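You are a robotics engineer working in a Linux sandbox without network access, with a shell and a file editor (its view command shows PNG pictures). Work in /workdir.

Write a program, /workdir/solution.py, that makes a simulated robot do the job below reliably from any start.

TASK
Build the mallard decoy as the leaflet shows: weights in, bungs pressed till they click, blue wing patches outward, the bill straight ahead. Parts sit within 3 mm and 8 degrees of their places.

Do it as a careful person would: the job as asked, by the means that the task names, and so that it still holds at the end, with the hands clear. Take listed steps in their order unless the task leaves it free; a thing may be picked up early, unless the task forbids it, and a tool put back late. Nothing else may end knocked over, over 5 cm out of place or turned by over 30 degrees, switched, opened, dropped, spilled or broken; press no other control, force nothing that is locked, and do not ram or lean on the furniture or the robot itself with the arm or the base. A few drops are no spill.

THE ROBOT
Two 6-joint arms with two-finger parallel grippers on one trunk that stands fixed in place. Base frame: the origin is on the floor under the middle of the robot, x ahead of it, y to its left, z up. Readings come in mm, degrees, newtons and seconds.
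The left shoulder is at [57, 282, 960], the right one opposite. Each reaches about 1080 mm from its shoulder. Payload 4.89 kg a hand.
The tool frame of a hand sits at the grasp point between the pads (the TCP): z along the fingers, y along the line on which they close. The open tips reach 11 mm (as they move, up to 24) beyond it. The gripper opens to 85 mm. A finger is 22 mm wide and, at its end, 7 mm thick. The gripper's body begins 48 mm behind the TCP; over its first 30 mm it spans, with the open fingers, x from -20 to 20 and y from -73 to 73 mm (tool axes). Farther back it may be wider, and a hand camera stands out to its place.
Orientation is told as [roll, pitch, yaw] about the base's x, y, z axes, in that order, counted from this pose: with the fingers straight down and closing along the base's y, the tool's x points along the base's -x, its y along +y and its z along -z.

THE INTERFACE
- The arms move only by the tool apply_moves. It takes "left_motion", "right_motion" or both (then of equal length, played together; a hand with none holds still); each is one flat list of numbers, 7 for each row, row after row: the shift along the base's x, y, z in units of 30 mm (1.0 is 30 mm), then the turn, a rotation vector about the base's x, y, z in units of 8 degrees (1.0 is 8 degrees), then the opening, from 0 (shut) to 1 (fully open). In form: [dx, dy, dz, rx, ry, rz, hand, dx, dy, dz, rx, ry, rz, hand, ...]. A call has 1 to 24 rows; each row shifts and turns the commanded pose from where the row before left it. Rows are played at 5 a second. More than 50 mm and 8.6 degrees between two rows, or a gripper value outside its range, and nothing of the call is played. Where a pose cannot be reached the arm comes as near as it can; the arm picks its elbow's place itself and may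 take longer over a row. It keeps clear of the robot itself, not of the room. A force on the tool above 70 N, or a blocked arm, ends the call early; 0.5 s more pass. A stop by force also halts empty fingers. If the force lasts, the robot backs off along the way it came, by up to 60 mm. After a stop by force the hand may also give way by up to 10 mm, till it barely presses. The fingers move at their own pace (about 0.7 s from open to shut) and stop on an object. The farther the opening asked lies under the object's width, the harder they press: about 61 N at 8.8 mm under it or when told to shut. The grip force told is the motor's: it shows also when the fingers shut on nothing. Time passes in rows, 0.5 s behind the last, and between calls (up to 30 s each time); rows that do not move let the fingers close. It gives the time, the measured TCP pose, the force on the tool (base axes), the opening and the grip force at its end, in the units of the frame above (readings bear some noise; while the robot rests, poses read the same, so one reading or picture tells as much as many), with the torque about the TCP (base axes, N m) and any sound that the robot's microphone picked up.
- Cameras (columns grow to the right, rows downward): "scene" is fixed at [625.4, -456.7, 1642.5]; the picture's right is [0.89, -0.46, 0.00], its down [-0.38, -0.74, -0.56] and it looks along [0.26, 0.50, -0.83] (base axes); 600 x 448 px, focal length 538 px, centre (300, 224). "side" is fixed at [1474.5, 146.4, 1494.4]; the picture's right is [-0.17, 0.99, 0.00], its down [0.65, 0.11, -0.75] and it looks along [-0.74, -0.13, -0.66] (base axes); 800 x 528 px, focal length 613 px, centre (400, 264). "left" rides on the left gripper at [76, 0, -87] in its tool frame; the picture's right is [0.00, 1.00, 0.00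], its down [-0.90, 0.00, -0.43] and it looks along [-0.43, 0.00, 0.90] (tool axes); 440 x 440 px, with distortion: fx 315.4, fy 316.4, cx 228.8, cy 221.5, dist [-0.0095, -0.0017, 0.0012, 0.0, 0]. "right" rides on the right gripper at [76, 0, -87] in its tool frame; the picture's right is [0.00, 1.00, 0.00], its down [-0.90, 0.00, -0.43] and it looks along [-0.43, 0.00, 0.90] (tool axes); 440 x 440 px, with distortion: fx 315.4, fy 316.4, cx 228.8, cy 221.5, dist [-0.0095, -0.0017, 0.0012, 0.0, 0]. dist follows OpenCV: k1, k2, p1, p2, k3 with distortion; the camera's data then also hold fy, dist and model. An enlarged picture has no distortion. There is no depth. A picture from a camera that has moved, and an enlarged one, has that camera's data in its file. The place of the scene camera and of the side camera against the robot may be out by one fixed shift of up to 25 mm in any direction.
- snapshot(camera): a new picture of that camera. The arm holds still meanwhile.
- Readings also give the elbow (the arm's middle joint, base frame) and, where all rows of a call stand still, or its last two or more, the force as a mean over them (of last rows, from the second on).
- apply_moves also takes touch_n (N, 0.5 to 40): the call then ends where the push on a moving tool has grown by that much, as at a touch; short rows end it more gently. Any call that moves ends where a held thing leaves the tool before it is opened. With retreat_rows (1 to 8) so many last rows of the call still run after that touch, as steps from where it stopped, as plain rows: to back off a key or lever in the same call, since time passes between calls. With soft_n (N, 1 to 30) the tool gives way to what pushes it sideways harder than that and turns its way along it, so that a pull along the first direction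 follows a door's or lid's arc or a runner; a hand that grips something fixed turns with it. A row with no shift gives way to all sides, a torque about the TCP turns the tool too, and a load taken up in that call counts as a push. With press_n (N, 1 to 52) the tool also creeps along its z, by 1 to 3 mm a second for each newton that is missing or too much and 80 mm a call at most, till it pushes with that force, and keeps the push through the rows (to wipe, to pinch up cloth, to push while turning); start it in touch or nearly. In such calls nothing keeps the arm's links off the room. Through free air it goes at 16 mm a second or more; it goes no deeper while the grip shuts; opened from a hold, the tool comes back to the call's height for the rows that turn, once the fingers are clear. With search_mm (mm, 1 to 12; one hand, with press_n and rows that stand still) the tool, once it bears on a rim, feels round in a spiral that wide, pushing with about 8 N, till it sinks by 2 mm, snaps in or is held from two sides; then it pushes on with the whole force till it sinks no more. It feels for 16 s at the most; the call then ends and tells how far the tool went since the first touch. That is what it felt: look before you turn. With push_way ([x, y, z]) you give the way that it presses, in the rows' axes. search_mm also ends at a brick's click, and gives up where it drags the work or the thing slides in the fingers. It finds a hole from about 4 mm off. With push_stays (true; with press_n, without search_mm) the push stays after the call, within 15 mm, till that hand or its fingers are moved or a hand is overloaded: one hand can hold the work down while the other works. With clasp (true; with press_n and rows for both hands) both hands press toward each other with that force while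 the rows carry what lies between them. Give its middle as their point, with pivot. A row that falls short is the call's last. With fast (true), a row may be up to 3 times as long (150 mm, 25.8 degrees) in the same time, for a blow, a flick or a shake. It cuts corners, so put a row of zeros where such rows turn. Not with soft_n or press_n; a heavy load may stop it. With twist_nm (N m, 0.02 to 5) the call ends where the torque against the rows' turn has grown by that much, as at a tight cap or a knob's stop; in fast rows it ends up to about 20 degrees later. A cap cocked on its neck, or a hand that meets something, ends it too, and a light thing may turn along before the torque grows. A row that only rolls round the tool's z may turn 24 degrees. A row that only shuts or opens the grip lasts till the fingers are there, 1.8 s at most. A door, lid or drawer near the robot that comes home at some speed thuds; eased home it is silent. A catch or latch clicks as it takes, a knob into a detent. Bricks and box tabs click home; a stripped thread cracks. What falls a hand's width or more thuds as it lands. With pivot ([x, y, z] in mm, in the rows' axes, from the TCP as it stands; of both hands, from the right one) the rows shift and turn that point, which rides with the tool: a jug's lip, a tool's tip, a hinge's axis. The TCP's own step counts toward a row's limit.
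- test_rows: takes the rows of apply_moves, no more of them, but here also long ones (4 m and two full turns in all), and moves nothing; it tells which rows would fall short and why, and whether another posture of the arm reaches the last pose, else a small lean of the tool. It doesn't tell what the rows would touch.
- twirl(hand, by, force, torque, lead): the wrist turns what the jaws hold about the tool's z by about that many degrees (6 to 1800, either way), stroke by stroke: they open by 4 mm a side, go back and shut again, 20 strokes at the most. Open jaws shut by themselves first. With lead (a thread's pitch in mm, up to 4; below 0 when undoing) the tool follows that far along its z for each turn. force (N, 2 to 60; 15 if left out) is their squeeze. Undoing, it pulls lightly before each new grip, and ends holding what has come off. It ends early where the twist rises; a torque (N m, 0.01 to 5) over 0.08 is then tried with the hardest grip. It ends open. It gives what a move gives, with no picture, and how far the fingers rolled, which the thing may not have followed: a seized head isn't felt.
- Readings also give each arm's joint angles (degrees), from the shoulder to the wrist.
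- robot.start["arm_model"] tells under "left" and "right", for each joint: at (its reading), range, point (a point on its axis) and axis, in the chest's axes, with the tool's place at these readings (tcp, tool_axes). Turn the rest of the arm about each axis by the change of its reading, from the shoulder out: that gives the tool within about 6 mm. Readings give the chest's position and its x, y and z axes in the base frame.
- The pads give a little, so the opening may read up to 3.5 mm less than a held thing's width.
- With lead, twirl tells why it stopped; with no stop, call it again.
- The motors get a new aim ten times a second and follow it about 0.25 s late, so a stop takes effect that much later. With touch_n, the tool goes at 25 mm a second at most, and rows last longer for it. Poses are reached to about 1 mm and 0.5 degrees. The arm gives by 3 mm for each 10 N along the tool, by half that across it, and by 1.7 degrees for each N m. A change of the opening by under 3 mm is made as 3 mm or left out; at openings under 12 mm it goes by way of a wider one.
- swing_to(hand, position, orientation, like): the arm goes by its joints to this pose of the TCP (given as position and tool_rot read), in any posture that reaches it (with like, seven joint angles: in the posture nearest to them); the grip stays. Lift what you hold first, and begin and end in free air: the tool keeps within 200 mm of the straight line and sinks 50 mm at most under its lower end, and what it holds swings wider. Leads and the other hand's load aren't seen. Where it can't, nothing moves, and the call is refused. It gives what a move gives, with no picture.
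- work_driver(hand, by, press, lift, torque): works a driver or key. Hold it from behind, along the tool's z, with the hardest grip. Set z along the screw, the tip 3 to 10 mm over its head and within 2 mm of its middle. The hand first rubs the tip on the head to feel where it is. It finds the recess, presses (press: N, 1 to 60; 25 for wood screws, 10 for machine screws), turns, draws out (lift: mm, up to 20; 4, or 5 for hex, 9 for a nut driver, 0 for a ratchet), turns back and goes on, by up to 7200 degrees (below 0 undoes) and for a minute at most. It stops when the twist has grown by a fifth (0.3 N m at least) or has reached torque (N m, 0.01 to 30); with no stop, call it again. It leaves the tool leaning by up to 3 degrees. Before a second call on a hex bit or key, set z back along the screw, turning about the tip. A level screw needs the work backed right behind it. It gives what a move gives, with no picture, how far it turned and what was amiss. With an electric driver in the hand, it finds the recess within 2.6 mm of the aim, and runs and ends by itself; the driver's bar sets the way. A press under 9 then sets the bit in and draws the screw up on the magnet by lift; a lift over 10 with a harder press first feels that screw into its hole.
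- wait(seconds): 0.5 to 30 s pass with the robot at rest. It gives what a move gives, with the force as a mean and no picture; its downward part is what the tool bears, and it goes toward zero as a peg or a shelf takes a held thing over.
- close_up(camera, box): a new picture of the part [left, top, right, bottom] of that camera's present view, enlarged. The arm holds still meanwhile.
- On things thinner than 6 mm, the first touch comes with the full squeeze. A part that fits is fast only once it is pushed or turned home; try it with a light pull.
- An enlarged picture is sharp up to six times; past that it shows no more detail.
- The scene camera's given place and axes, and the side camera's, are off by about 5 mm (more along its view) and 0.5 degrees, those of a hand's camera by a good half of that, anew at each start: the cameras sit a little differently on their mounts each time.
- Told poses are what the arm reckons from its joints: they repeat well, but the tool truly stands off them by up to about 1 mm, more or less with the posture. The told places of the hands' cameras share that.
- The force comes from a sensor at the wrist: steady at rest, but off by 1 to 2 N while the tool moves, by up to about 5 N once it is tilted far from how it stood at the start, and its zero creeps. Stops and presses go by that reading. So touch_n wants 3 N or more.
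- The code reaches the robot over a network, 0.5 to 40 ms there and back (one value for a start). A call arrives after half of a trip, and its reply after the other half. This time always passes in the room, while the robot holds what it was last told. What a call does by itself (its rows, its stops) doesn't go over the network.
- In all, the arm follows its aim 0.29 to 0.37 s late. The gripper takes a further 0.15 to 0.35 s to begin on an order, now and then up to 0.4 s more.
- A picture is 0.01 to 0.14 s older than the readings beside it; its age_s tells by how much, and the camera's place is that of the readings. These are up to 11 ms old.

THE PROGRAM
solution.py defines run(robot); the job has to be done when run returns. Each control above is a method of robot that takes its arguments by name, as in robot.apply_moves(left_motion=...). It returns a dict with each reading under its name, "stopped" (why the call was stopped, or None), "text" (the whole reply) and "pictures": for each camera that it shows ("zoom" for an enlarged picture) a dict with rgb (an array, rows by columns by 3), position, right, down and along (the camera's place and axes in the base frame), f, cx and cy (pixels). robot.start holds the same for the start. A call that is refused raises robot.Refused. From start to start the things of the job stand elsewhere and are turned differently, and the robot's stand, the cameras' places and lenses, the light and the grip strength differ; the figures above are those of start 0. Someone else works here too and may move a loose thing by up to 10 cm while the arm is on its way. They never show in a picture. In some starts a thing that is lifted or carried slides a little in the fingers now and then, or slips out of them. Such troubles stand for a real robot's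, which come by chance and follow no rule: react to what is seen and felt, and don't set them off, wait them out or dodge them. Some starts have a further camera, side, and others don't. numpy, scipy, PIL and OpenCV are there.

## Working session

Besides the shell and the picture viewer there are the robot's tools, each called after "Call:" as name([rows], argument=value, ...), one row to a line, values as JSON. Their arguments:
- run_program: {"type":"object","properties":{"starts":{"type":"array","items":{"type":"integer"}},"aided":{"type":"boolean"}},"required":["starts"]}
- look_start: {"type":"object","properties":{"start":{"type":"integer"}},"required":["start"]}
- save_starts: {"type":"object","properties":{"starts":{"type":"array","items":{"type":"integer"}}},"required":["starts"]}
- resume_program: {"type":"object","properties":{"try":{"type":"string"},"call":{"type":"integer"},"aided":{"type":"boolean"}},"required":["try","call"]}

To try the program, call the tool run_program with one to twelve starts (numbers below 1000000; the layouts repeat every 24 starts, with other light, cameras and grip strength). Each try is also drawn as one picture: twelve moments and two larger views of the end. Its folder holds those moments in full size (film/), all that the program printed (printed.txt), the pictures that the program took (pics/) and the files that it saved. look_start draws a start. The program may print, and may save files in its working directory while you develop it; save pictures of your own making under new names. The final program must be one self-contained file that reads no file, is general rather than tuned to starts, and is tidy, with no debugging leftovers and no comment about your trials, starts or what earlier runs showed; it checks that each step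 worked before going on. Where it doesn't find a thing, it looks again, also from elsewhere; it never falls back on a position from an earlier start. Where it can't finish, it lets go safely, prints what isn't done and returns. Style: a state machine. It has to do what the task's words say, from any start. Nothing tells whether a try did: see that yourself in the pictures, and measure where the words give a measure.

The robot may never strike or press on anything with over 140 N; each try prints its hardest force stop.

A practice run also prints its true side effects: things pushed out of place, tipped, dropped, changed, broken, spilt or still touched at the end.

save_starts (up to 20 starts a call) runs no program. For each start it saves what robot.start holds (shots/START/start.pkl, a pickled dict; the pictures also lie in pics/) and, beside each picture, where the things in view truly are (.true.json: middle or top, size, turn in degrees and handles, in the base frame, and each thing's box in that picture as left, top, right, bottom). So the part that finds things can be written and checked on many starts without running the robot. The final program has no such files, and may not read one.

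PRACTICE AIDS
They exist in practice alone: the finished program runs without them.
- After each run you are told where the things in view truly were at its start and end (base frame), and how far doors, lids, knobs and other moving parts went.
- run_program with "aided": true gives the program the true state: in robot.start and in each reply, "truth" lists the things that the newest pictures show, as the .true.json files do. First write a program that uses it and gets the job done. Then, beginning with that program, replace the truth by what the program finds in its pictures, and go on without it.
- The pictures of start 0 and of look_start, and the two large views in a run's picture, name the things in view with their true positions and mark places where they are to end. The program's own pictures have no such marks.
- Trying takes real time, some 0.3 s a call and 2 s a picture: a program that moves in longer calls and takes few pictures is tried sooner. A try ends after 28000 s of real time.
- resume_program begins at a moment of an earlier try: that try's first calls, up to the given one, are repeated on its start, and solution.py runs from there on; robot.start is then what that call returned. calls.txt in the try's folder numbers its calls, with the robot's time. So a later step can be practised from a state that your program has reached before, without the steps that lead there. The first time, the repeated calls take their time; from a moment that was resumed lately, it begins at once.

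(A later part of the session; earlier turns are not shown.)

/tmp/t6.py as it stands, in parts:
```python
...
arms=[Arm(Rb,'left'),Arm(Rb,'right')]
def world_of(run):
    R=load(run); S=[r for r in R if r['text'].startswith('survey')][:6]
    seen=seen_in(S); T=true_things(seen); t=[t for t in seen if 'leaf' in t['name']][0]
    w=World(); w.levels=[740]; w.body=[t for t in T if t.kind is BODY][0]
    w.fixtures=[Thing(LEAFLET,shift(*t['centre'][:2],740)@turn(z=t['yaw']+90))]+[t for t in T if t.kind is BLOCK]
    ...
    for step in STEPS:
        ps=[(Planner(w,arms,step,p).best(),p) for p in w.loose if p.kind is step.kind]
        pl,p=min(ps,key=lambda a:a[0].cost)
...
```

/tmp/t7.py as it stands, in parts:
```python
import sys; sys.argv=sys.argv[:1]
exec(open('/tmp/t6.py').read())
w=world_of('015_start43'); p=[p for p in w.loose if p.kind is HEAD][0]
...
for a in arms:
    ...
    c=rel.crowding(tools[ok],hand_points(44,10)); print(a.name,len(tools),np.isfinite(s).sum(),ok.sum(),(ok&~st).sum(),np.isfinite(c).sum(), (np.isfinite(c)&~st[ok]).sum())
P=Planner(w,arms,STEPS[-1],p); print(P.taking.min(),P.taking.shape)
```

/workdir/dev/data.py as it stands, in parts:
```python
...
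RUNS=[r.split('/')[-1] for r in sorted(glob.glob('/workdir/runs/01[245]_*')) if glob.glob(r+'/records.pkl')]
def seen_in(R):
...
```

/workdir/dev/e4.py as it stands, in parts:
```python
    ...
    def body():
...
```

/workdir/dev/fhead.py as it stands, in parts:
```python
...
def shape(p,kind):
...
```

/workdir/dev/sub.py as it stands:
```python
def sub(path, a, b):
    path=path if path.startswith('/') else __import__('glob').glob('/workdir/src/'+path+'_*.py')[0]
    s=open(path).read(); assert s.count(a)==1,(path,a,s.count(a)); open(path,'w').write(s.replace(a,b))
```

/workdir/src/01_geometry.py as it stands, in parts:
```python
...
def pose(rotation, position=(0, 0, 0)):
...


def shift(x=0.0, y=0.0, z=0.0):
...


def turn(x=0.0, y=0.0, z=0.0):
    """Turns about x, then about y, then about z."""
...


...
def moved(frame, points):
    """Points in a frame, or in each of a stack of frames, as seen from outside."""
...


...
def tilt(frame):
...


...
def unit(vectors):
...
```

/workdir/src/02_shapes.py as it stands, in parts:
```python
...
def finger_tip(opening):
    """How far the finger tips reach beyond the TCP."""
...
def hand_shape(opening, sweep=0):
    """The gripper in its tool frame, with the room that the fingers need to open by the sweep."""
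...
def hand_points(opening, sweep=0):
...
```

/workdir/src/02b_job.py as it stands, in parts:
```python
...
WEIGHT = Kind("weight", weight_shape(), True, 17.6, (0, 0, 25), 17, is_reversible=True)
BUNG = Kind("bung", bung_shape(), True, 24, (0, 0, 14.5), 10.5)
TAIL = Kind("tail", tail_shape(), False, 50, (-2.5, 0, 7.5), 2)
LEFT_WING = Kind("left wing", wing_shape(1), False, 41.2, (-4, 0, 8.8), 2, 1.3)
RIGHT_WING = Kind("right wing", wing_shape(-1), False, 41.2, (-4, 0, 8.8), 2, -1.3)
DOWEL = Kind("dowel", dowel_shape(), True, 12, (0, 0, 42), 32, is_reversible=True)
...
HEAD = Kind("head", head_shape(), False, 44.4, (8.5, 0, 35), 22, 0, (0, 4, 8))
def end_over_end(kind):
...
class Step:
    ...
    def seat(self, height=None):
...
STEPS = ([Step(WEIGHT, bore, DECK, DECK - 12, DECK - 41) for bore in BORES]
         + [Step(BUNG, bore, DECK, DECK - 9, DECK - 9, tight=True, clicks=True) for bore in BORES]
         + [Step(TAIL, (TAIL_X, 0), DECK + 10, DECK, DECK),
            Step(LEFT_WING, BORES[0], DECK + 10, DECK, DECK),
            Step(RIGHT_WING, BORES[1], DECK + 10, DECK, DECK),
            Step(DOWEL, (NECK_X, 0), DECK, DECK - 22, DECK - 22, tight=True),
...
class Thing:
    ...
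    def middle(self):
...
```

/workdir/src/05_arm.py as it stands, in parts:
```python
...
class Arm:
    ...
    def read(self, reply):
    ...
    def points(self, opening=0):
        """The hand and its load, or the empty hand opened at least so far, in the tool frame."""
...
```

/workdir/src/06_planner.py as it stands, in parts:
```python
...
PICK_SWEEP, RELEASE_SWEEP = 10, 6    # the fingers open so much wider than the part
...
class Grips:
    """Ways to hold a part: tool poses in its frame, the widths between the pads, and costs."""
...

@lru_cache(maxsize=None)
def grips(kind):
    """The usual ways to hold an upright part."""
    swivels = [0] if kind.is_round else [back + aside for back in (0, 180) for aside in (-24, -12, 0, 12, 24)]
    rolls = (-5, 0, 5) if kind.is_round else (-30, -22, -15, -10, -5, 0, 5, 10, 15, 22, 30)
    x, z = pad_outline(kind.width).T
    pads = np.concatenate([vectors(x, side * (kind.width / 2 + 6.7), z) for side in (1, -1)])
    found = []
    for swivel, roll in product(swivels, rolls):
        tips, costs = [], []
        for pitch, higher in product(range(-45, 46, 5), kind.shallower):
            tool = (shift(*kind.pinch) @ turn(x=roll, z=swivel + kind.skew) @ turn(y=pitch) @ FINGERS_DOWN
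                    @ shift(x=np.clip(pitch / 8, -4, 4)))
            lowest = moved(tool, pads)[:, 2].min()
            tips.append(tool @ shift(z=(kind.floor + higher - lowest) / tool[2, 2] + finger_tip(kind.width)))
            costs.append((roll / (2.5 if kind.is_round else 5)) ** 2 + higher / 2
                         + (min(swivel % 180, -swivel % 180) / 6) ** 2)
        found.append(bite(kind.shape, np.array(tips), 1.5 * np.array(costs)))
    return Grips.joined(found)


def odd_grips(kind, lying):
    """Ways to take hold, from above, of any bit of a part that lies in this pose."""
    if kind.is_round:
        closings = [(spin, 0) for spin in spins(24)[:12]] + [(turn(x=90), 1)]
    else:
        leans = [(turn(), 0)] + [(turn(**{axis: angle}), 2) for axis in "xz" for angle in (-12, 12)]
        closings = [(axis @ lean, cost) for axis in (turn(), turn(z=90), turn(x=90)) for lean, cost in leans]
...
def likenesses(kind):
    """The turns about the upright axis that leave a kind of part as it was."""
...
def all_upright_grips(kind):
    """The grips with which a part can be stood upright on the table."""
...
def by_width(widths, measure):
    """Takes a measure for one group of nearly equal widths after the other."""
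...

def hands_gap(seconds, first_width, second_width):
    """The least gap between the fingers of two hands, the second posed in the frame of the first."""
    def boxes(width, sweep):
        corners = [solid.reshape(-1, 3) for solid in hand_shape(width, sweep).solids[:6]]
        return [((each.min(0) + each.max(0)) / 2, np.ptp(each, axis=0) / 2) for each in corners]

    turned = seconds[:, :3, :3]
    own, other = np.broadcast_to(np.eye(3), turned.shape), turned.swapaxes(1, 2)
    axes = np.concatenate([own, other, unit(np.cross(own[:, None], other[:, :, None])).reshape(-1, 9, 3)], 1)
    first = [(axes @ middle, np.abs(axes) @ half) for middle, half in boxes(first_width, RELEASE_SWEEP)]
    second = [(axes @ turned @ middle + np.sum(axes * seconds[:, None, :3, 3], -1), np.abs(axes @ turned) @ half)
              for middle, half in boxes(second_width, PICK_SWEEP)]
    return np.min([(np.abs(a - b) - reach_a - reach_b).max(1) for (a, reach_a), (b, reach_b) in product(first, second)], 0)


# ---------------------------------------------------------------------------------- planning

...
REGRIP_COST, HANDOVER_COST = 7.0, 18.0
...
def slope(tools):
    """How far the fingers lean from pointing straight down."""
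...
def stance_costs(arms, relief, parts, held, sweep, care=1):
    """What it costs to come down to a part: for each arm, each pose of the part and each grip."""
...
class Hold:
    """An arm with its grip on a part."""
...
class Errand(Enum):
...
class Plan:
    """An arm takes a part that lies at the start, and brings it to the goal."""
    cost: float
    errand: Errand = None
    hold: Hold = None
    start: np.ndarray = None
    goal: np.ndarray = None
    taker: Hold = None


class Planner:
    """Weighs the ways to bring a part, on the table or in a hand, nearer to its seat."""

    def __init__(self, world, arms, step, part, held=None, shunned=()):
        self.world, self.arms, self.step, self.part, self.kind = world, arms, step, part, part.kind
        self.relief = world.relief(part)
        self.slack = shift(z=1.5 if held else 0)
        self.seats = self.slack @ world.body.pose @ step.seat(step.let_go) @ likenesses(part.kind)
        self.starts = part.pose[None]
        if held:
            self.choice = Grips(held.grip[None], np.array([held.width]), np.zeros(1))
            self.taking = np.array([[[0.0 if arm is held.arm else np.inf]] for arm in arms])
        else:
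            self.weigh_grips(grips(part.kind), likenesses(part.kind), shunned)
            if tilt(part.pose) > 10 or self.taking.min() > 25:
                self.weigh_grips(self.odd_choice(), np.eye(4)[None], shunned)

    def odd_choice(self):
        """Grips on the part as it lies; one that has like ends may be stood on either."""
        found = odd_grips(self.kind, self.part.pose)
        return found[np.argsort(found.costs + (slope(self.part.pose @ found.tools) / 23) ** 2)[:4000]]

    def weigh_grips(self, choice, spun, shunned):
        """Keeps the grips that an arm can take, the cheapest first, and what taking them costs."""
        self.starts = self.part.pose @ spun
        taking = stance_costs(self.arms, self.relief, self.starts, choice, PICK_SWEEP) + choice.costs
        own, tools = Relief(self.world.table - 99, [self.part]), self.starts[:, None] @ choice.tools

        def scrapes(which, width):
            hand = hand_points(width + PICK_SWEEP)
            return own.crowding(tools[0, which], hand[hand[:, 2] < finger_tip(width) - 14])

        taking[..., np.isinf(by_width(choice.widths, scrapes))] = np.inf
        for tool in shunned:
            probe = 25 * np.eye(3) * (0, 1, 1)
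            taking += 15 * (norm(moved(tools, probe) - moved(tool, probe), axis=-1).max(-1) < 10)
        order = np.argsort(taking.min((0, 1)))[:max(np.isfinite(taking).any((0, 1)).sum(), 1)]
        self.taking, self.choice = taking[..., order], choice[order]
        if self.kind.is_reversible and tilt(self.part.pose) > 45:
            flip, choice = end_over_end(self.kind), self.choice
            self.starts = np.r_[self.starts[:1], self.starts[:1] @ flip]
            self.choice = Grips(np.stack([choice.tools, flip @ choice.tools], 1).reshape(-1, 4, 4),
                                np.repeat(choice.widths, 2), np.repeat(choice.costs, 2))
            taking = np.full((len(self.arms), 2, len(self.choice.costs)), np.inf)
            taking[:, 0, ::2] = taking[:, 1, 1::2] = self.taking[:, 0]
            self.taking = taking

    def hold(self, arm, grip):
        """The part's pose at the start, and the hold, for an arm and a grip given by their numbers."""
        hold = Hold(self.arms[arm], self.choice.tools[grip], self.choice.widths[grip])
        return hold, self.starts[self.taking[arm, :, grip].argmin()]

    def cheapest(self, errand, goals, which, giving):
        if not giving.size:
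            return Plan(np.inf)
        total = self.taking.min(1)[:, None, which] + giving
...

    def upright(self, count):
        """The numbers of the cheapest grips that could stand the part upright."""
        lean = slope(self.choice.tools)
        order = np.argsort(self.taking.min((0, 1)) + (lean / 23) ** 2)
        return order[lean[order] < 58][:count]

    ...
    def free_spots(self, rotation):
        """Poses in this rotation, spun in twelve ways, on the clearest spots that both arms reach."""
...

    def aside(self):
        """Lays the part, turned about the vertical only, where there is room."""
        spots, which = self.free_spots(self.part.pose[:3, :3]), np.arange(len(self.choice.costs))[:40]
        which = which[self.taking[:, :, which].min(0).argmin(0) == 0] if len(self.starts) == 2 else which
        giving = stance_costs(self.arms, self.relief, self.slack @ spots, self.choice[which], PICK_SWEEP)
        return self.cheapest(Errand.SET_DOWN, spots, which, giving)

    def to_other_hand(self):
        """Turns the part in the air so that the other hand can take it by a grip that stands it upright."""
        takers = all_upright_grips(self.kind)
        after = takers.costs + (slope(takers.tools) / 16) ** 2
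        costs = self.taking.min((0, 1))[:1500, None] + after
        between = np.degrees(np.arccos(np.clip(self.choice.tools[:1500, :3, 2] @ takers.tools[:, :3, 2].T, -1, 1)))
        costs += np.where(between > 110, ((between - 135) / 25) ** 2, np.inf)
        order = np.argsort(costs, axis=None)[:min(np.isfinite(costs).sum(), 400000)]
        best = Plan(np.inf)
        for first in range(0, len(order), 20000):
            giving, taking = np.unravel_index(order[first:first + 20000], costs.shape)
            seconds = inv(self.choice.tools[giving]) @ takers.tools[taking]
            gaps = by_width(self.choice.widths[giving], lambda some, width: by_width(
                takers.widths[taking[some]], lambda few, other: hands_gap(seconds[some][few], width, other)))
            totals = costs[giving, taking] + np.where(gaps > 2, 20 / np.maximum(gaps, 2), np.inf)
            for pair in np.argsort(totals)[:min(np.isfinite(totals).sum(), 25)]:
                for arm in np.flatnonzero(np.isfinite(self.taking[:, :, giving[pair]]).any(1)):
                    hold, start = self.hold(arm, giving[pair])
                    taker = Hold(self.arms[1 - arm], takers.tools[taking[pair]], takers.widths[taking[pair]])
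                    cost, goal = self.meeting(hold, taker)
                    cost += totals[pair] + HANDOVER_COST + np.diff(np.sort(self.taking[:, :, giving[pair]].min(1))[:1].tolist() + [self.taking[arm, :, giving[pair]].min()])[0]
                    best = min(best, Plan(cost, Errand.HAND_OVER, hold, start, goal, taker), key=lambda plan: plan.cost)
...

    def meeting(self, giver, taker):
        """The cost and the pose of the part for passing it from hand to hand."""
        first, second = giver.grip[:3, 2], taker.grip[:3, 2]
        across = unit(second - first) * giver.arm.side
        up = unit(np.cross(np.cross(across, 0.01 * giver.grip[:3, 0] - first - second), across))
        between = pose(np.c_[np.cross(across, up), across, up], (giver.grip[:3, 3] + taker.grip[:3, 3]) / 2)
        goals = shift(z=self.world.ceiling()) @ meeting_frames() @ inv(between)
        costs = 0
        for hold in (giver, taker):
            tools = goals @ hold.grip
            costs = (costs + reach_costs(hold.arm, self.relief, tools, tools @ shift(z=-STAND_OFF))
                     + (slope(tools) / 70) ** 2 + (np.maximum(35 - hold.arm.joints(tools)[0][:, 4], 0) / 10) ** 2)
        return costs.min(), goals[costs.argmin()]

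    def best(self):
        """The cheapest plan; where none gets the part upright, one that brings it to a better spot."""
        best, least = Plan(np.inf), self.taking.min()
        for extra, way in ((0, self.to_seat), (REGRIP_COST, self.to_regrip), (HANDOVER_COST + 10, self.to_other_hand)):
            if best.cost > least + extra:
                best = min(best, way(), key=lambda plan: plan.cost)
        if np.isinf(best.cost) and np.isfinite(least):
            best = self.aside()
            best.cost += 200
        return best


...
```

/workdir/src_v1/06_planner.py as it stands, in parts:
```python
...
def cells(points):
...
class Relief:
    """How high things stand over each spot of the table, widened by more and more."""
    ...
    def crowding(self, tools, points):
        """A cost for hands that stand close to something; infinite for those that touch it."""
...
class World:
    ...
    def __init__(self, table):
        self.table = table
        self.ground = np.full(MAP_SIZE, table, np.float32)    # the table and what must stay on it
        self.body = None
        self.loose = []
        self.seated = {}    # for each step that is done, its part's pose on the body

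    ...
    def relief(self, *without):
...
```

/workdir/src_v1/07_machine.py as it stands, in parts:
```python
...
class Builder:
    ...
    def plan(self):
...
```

View /tmp/m.png

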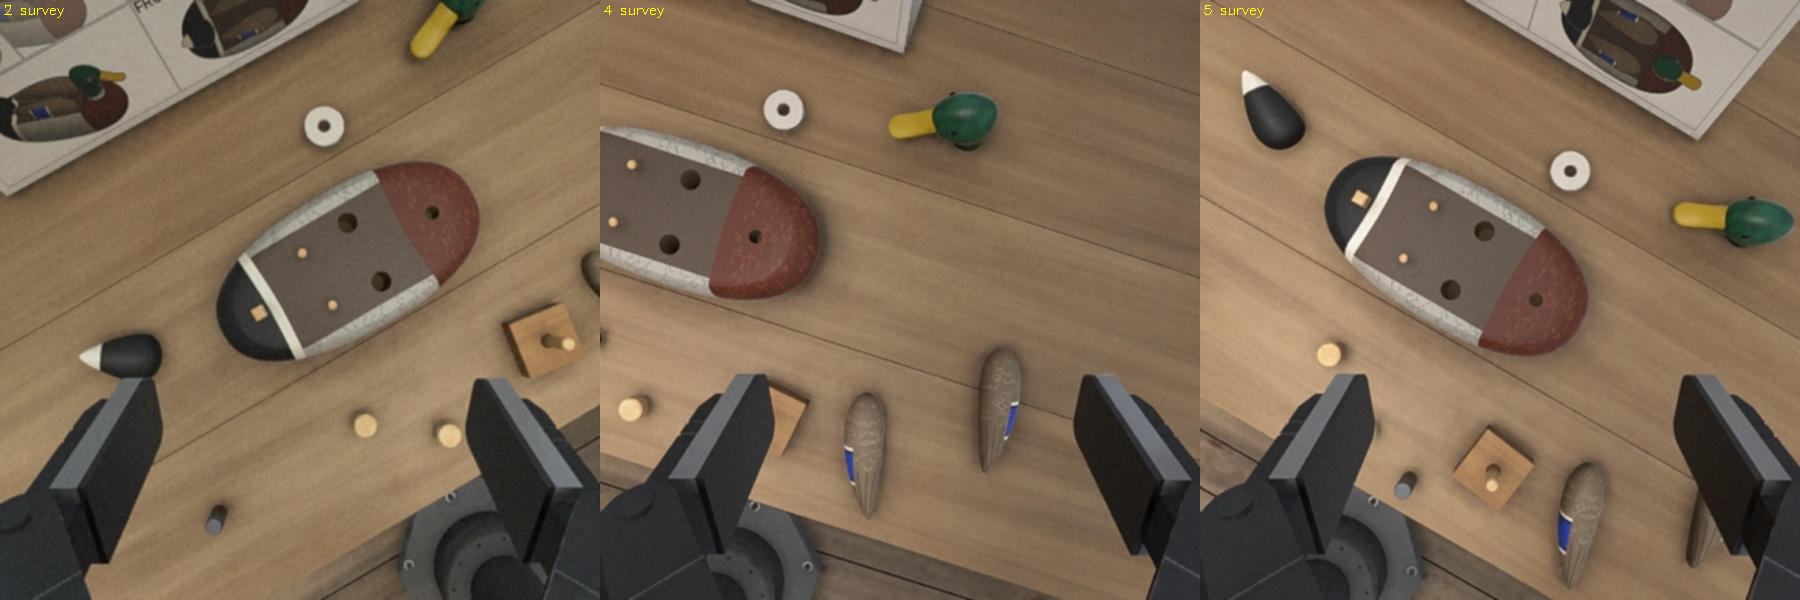

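```bash
cd /workdir && python3 - <<'E'
P='/workdir/src/06_planner.py'
s=open(P).read()
a=s.index("class Planner:"); b=s.index("    def upright(self, count)")
s=s[:a]+'''class Planner:
    """Weighs the ways to bring a part, on the table or in a hand, nearer to its seat."""

    def __init__(self, world, arms, step, part, start, held=None):
        self.world, self.arms, self.step, self.kind = world, arms, step, part.kind
        self.relief = world.relief(part)
        self.slack = shift(z=1.5 if held else 0)
        self.seats = self.slack @ world.body.pose @ step.seat(step.let_go) @ likenesses(part.kind)
        self.starts, self.taking = start[None], np.array([np.inf])
        if held:
            self.choice = Grips(held.grip[None], np.array([held.width]), np.zeros(1))
            self.taking = np.array([[[0.0 if arm is held.arm else np.inf]] for arm in arms])
        elif tilt(start) < 10:
            self.weigh(part, start @ likenesses(part.kind), grips(part.kind))
        if np.isinf(self.taking.min()):
            odd = odd_grips(part.kind, start)
            self.weigh(part, start[None], odd[np.argsort(odd.costs + (slope(start @ odd.tools) / 23) ** 2)[:4000]])

    def weigh(self, part, starts, choice):
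        """Keeps the grips that an arm can take, the cheapest first, and what taking them costs each arm
        from each of the poses in which the part looks as it does."""
        taking = stance_costs(self.arms, self.relief, starts, choice, PICK_SWEEP) + choice.costs
        own, tools = Relief(self.world.table - 99, [part]), starts[:, None] @ choice.tools

        def scraping(which, width):
            hand = hand_points(width + PICK_SWEEP)
            return own.crowding(tools[0, which], hand[hand[:, 2] < finger_tip(width) - 20])

        taking[..., np.isinf(by_width(choice.widths, scraping))] = np.inf
        probe = 25 * np.eye(3) * (0, 1, 1)
        for tool in self.world.missed:
            taking += 15 * (norm(moved(tools, probe) - moved(tool, probe), axis=-1).max(-1) < 10)
        order = np.argsort(taking.min((0, 1)))[:max(np.isfinite(taking).any((0, 1)).sum(), 1)]
        self.starts, self.taking, self.choice = starts, taking[..., order], choice[order]

    def hold(self, arm, grip):
        """The hold and the part's pose at the start, for an arm and a grip given by their numbers."""
        hold = Hold(self.arms[arm], self.choice.tools[grip], self.choice.widths[grip])
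        return hold, self.starts[self.taking[arm, :, grip].argmin()]

    def cheapest(self, errand, goals, which, giving):
        if not giving.size:
            return Plan(np.inf)
        total = self.taking.min(1)[:, None, which] + giving
        arm, goal, grip = np.unravel_index(total.argmin(), total.shape)
        return Plan(total.min(), errand, *self.hold(arm, which[grip]), goals[goal])

'''+s[b:]
a=s.index("    def aside(self)"); b=s.index("    def meeting(self")
s=s[:a]+'''    def aside(self):
        """Lays the part, turned about the vertical only, where there is room."""
        spots, which = self.free_spots(self.starts[0, :3, :3]), np.arange(len(self.choice.costs))[:40]
        giving = stance_costs(self.arms, self.relief, self.slack @ spots, self.choice[which], PICK_SWEEP)
        return self.cheapest(Errand.SET_DOWN, spots, which, giving)

    def to_other_hand(self):
        """Turns the part in the air so that the other hand can take it by a grip that stands it upright."""
        givers, takers, picking = self.choice[:1500], all_upright_grips(self.kind), self.taking.min(1)[:, :1500]
        between = np.degrees(np.arccos(np.clip(givers.tools[:, :3, 2] @ takers.tools[:, :3, 2].T, -1, 1)))
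        costs = np.where(between > 110, ((between - 135) / 25) ** 2, np.inf) + takers.costs + (slope(takers.tools) / 16) ** 2
        order = np.argsort(costs + picking.min(0)[:, None], axis=None)[:min(np.isfinite(costs).sum(), 400000)]
        plans = [Plan(np.inf)]
        for first in range(0, len(order), 20000):
            give, take = np.unravel_index(order[first:first + 20000], costs.shape)
            gaps = hands_gap(givers[give], takers[take])
            totals = picking[:, give] + costs[give, take] + np.where(gaps > 2, 20 / np.maximum(gaps, 2), np.inf)
            for index in np.argsort(totals, axis=None)[:min(np.isfinite(totals).sum(), 40)]:
                arm, pair = np.unravel_index(index, totals.shape)
                hold, start = self.hold(arm, give[pair])
                taker = Hold(self.arms[1 - arm], takers.tools[take[pair]], takers.widths[take[pair]])
                cost, goal = self.meeting(hold, taker)
                plans.append(Plan(HANDOVER_COST + totals[arm, pair] + cost, Errand.HAND_OVER, hold, start, goal, taker))
            if np.isfinite(min(plans).cost):
                break
        return min(plans)

'''+s[b:]
s=s.replace("best = min(best, way(), key=lambda plan: plan.cost)","best = min(best, way())")
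s=s.replace('''    taker: Hold = None
''','''    taker: Hold = None

    def __lt__(self, other):
        return self.cost < other.cost
''')
a=s.index("def hands_gap"); b=s.index("# ---------------------------------------------------------------------------------- planning")
s=s[:a]+'''@lru_cache(maxsize=None)
def finger_boxes(width, sweep):
    """The middles and half sizes of the boxes round the three pieces of each finger."""
    corners = [solid.reshape(-1, 3) for solid in hand_shape(width, sweep).solids[:6]]
    return np.float32([((each.min(0) + each.max(0)) / 2, np.ptp(each, axis=0) / 2) for each in corners])


def hands_gap(givers, takers):
    """For pairs of grips on one part: the least gap between the fingers of the two hands."""
    second = np.float32(inv(givers.tools) @ takers.tools)
    turned = second[:, :3, :3]
    own, other = np.float32(np.eye(3) + 0 * turned), turned.swapaxes(1, 2)
    axes = np.concatenate([own, other, unit(np.cross(own[:, None], other[:, :, None])).reshape(-1, 9, 3)], 1)

    def shadows(directions, widths, sweep):
        sizes, which = np.unique(np.rint(widths / 2) * 2, return_inverse=True)
        boxes = np.array([finger_boxes(size, sweep) for size in sizes])[which]
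        return directions @ boxes[:, :, 0].swapaxes(1, 2), np.abs(directions) @ boxes[:, :, 1].swapaxes(1, 2)

    middles, halves = shadows(axes, givers.widths, RELEASE_SWEEP)
    others, other_halves = shadows(axes @ turned, takers.widths, PICK_SWEEP)
    others += axes @ second[:, :3, 3:]
    return np.min([(np.abs(middles - others[..., [box]]) - halves - other_halves[..., [box]]).max(1)
                   for box in range(6)], (0, 2))


'''+s[b:]
s=s.replace('''@lru_cache(maxsize=None)
def meeting_frames''','''def plan_pick(world, arms, step, part):
    """The cheapest plan for a loose part; one with like ends that lies flat may be stood on either."""
    either = part.kind.is_reversible and tilt(part.pose) > 45
    starts = [part.pose] + [part.pose @ end_over_end(part.kind)] * int(either)
    return min(Planner(world, arms, step, part, start).best() for start in starts)


@lru_cache(maxsize=None)
def meeting_frames''')
open(P,'w').write(s)
exec(open('/workdir/dev/sub.py').read())
sub('03b',"""        self.seated = {}      # for""","""        self.missed = []      # tool poses at which a grasp has failed
        self.seated = {}      # for""")
E
sed -i 's/Planner(w,arms,step,p).best()/plan_pick(w,arms,step,p)/' /tmp/t6.py
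cat > /tmp/t8.py <<'E'
import sys; ARG=sys.argv[1:]; sys.argv=sys.argv[:1]
exec(open('/tmp/t6.py').read())
def rest(kind,rot,xy,z=740):
    R=rot[:3,:3]; return pose(R,np.r_[np.array(xy)-(R@kind.shape.middle)[:2],z-np.min(kind.shape.points@R[2])])
CASES=[(WEIGHT,turn(y=90)),(DOWEL,turn(y=90)),(BUNG,turn(y=70)),(BUNG,turn(y=90)),(BUNG,turn(y=180)),(TAIL,turn(y=-39)),(TAIL,turn(y=-170)),(LEFT_WING,turn(x=161)),(LEFT_WING,turn(x=-154)),(RIGHT_WING,turn(y=-169)),(HEAD,turn(x=83)),(HEAD,turn(y=18)),(HEAD,turn(y=165))]
if ARG:
  rng=np.random.default_rng(int(ARG[0]))
  for kind,rot in CASES[int(ARG[0])%2::2]:
    out=[f'{kind.name} {tilt(rot):.0f}:']; t0=time.time()
    for trial in range(int(ARG[1])):
        w=world_of(rng.choice(RUNS)); step=[s for s in STEPS if s.kind is kind][0]
        for s in STEPS[:STEPS.index(step)+1]:
            w.loose.remove([p for p in w.loose if p.kind is s.kind][0])
            if s is not step: w.seated[s]=s.seat()
        rel=w.relief()
        while True:
            p=Thing(kind,rest(kind,turn(z=rng.uniform(0,360))@rot,w.body.pose[:2,3]+rng.normal(size=2)*(100,170)-(50,0)))
            if rel.tight[cells(p.points())].max()<741 and 640<p.middle()[0]<1080: break
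        w.loose.append(p); pl=plan_pick(w,arms,step,p)
        out.append(f"{str(pl.errand)[7:10]}{pl.cost:.0f}")
    print(' '.join(out),f'{(time.time()-t0)/int(ARG[1]):.1f}s',flush=True)
E
export OMP_NUM_THREADS=1; sed -i 's/Planner(w,arms,STEPS\[-1\],p)/Planner(w,arms,STEPS[-1],p,p.pose)/' /tmp/t7.py; python3 /tmp/t7.py;  (python3 /tmp/t8.py 0 10 > /tmp/a0.txt 2>&1 &  python3 /tmp/t8.py 1 10 > /tmp/a1.txt 2>&1; wait); cat /tmp/a0.txt /tmp/a1.txt
```

```text
[1050.26 -234.19  740.      0.      0.    110.  ] [1206.   64.  740.    0.    0.   -1.] [874.   9. 740.   0.   0. -90.] -129.97555782976656
left 2558 0 0 0 0 0
right 2558 124 114 114 114 114
34.62698112289304 (2, 1, 114)
weight 90: SEA11 SEA10 SET19 SEA11 SEA10 SEA10 SEA11 SEA12 SET20 SEA10 6.6s
bung 70: SEA13 SEA14 SET16 SET19 SEA13 SET17 SEA13 inf SET16 SEA13 3.1s
bung 180: HAN32 HAN32 HAN36 HAN32 HAN32 HAN32 HAN32 HAN32 HAN32 HAN33 3.1s
tail 170: HAN35 HAN31 HAN31 HAN38 HAN36 HAN36 HAN32 HAN38 HAN38 HAN38 4.0s
left wing 154: HAN29 HAN29 HAN29 HAN30 HAN29 HAN29 HAN32 HAN29 HAN29 HAN29 3.9s
head 83: HAN36 HAN36 HAN36 HAN36 HAN37 HAN37 HAN37 HAN37 HAN36 HAN36 5.0s
head 165: HAN29 HAN31 HAN29 HAN30 HAN29 HAN29 HAN29 HAN29 HAN29 HAN29 5.2s
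dowel 90: SET18 SET17 SET18 SET17 SET17 SET18 SET18 SET20 SET19 HAN33 6.1s
bung 90: SET20 HAN36 HAN33 SET19 HAN35 SET18 SET20 SET19 HAN36 HAN35 2.9s
tail 39: SEA6 SET15 SEA7 SEA5 SEA5 SEA4 SEA9 SEA5 inf SET17 2.8s
left wing 161: inf HAN29 HAN32 HAN29 HAN29 HAN29 HAN29 HAN29 HAN29 inf 3.8s
right wing 169: HAN30 HAN29 HAN29 HAN29 HAN29 HAN29 HAN29 HAN29 HAN29 HAN30 4.0s
head 18: SEA7 SEA5 SEA5 SET10 SEA3 SEA7 SET22 SEA4 SEA5 SEA3 3.5s
```

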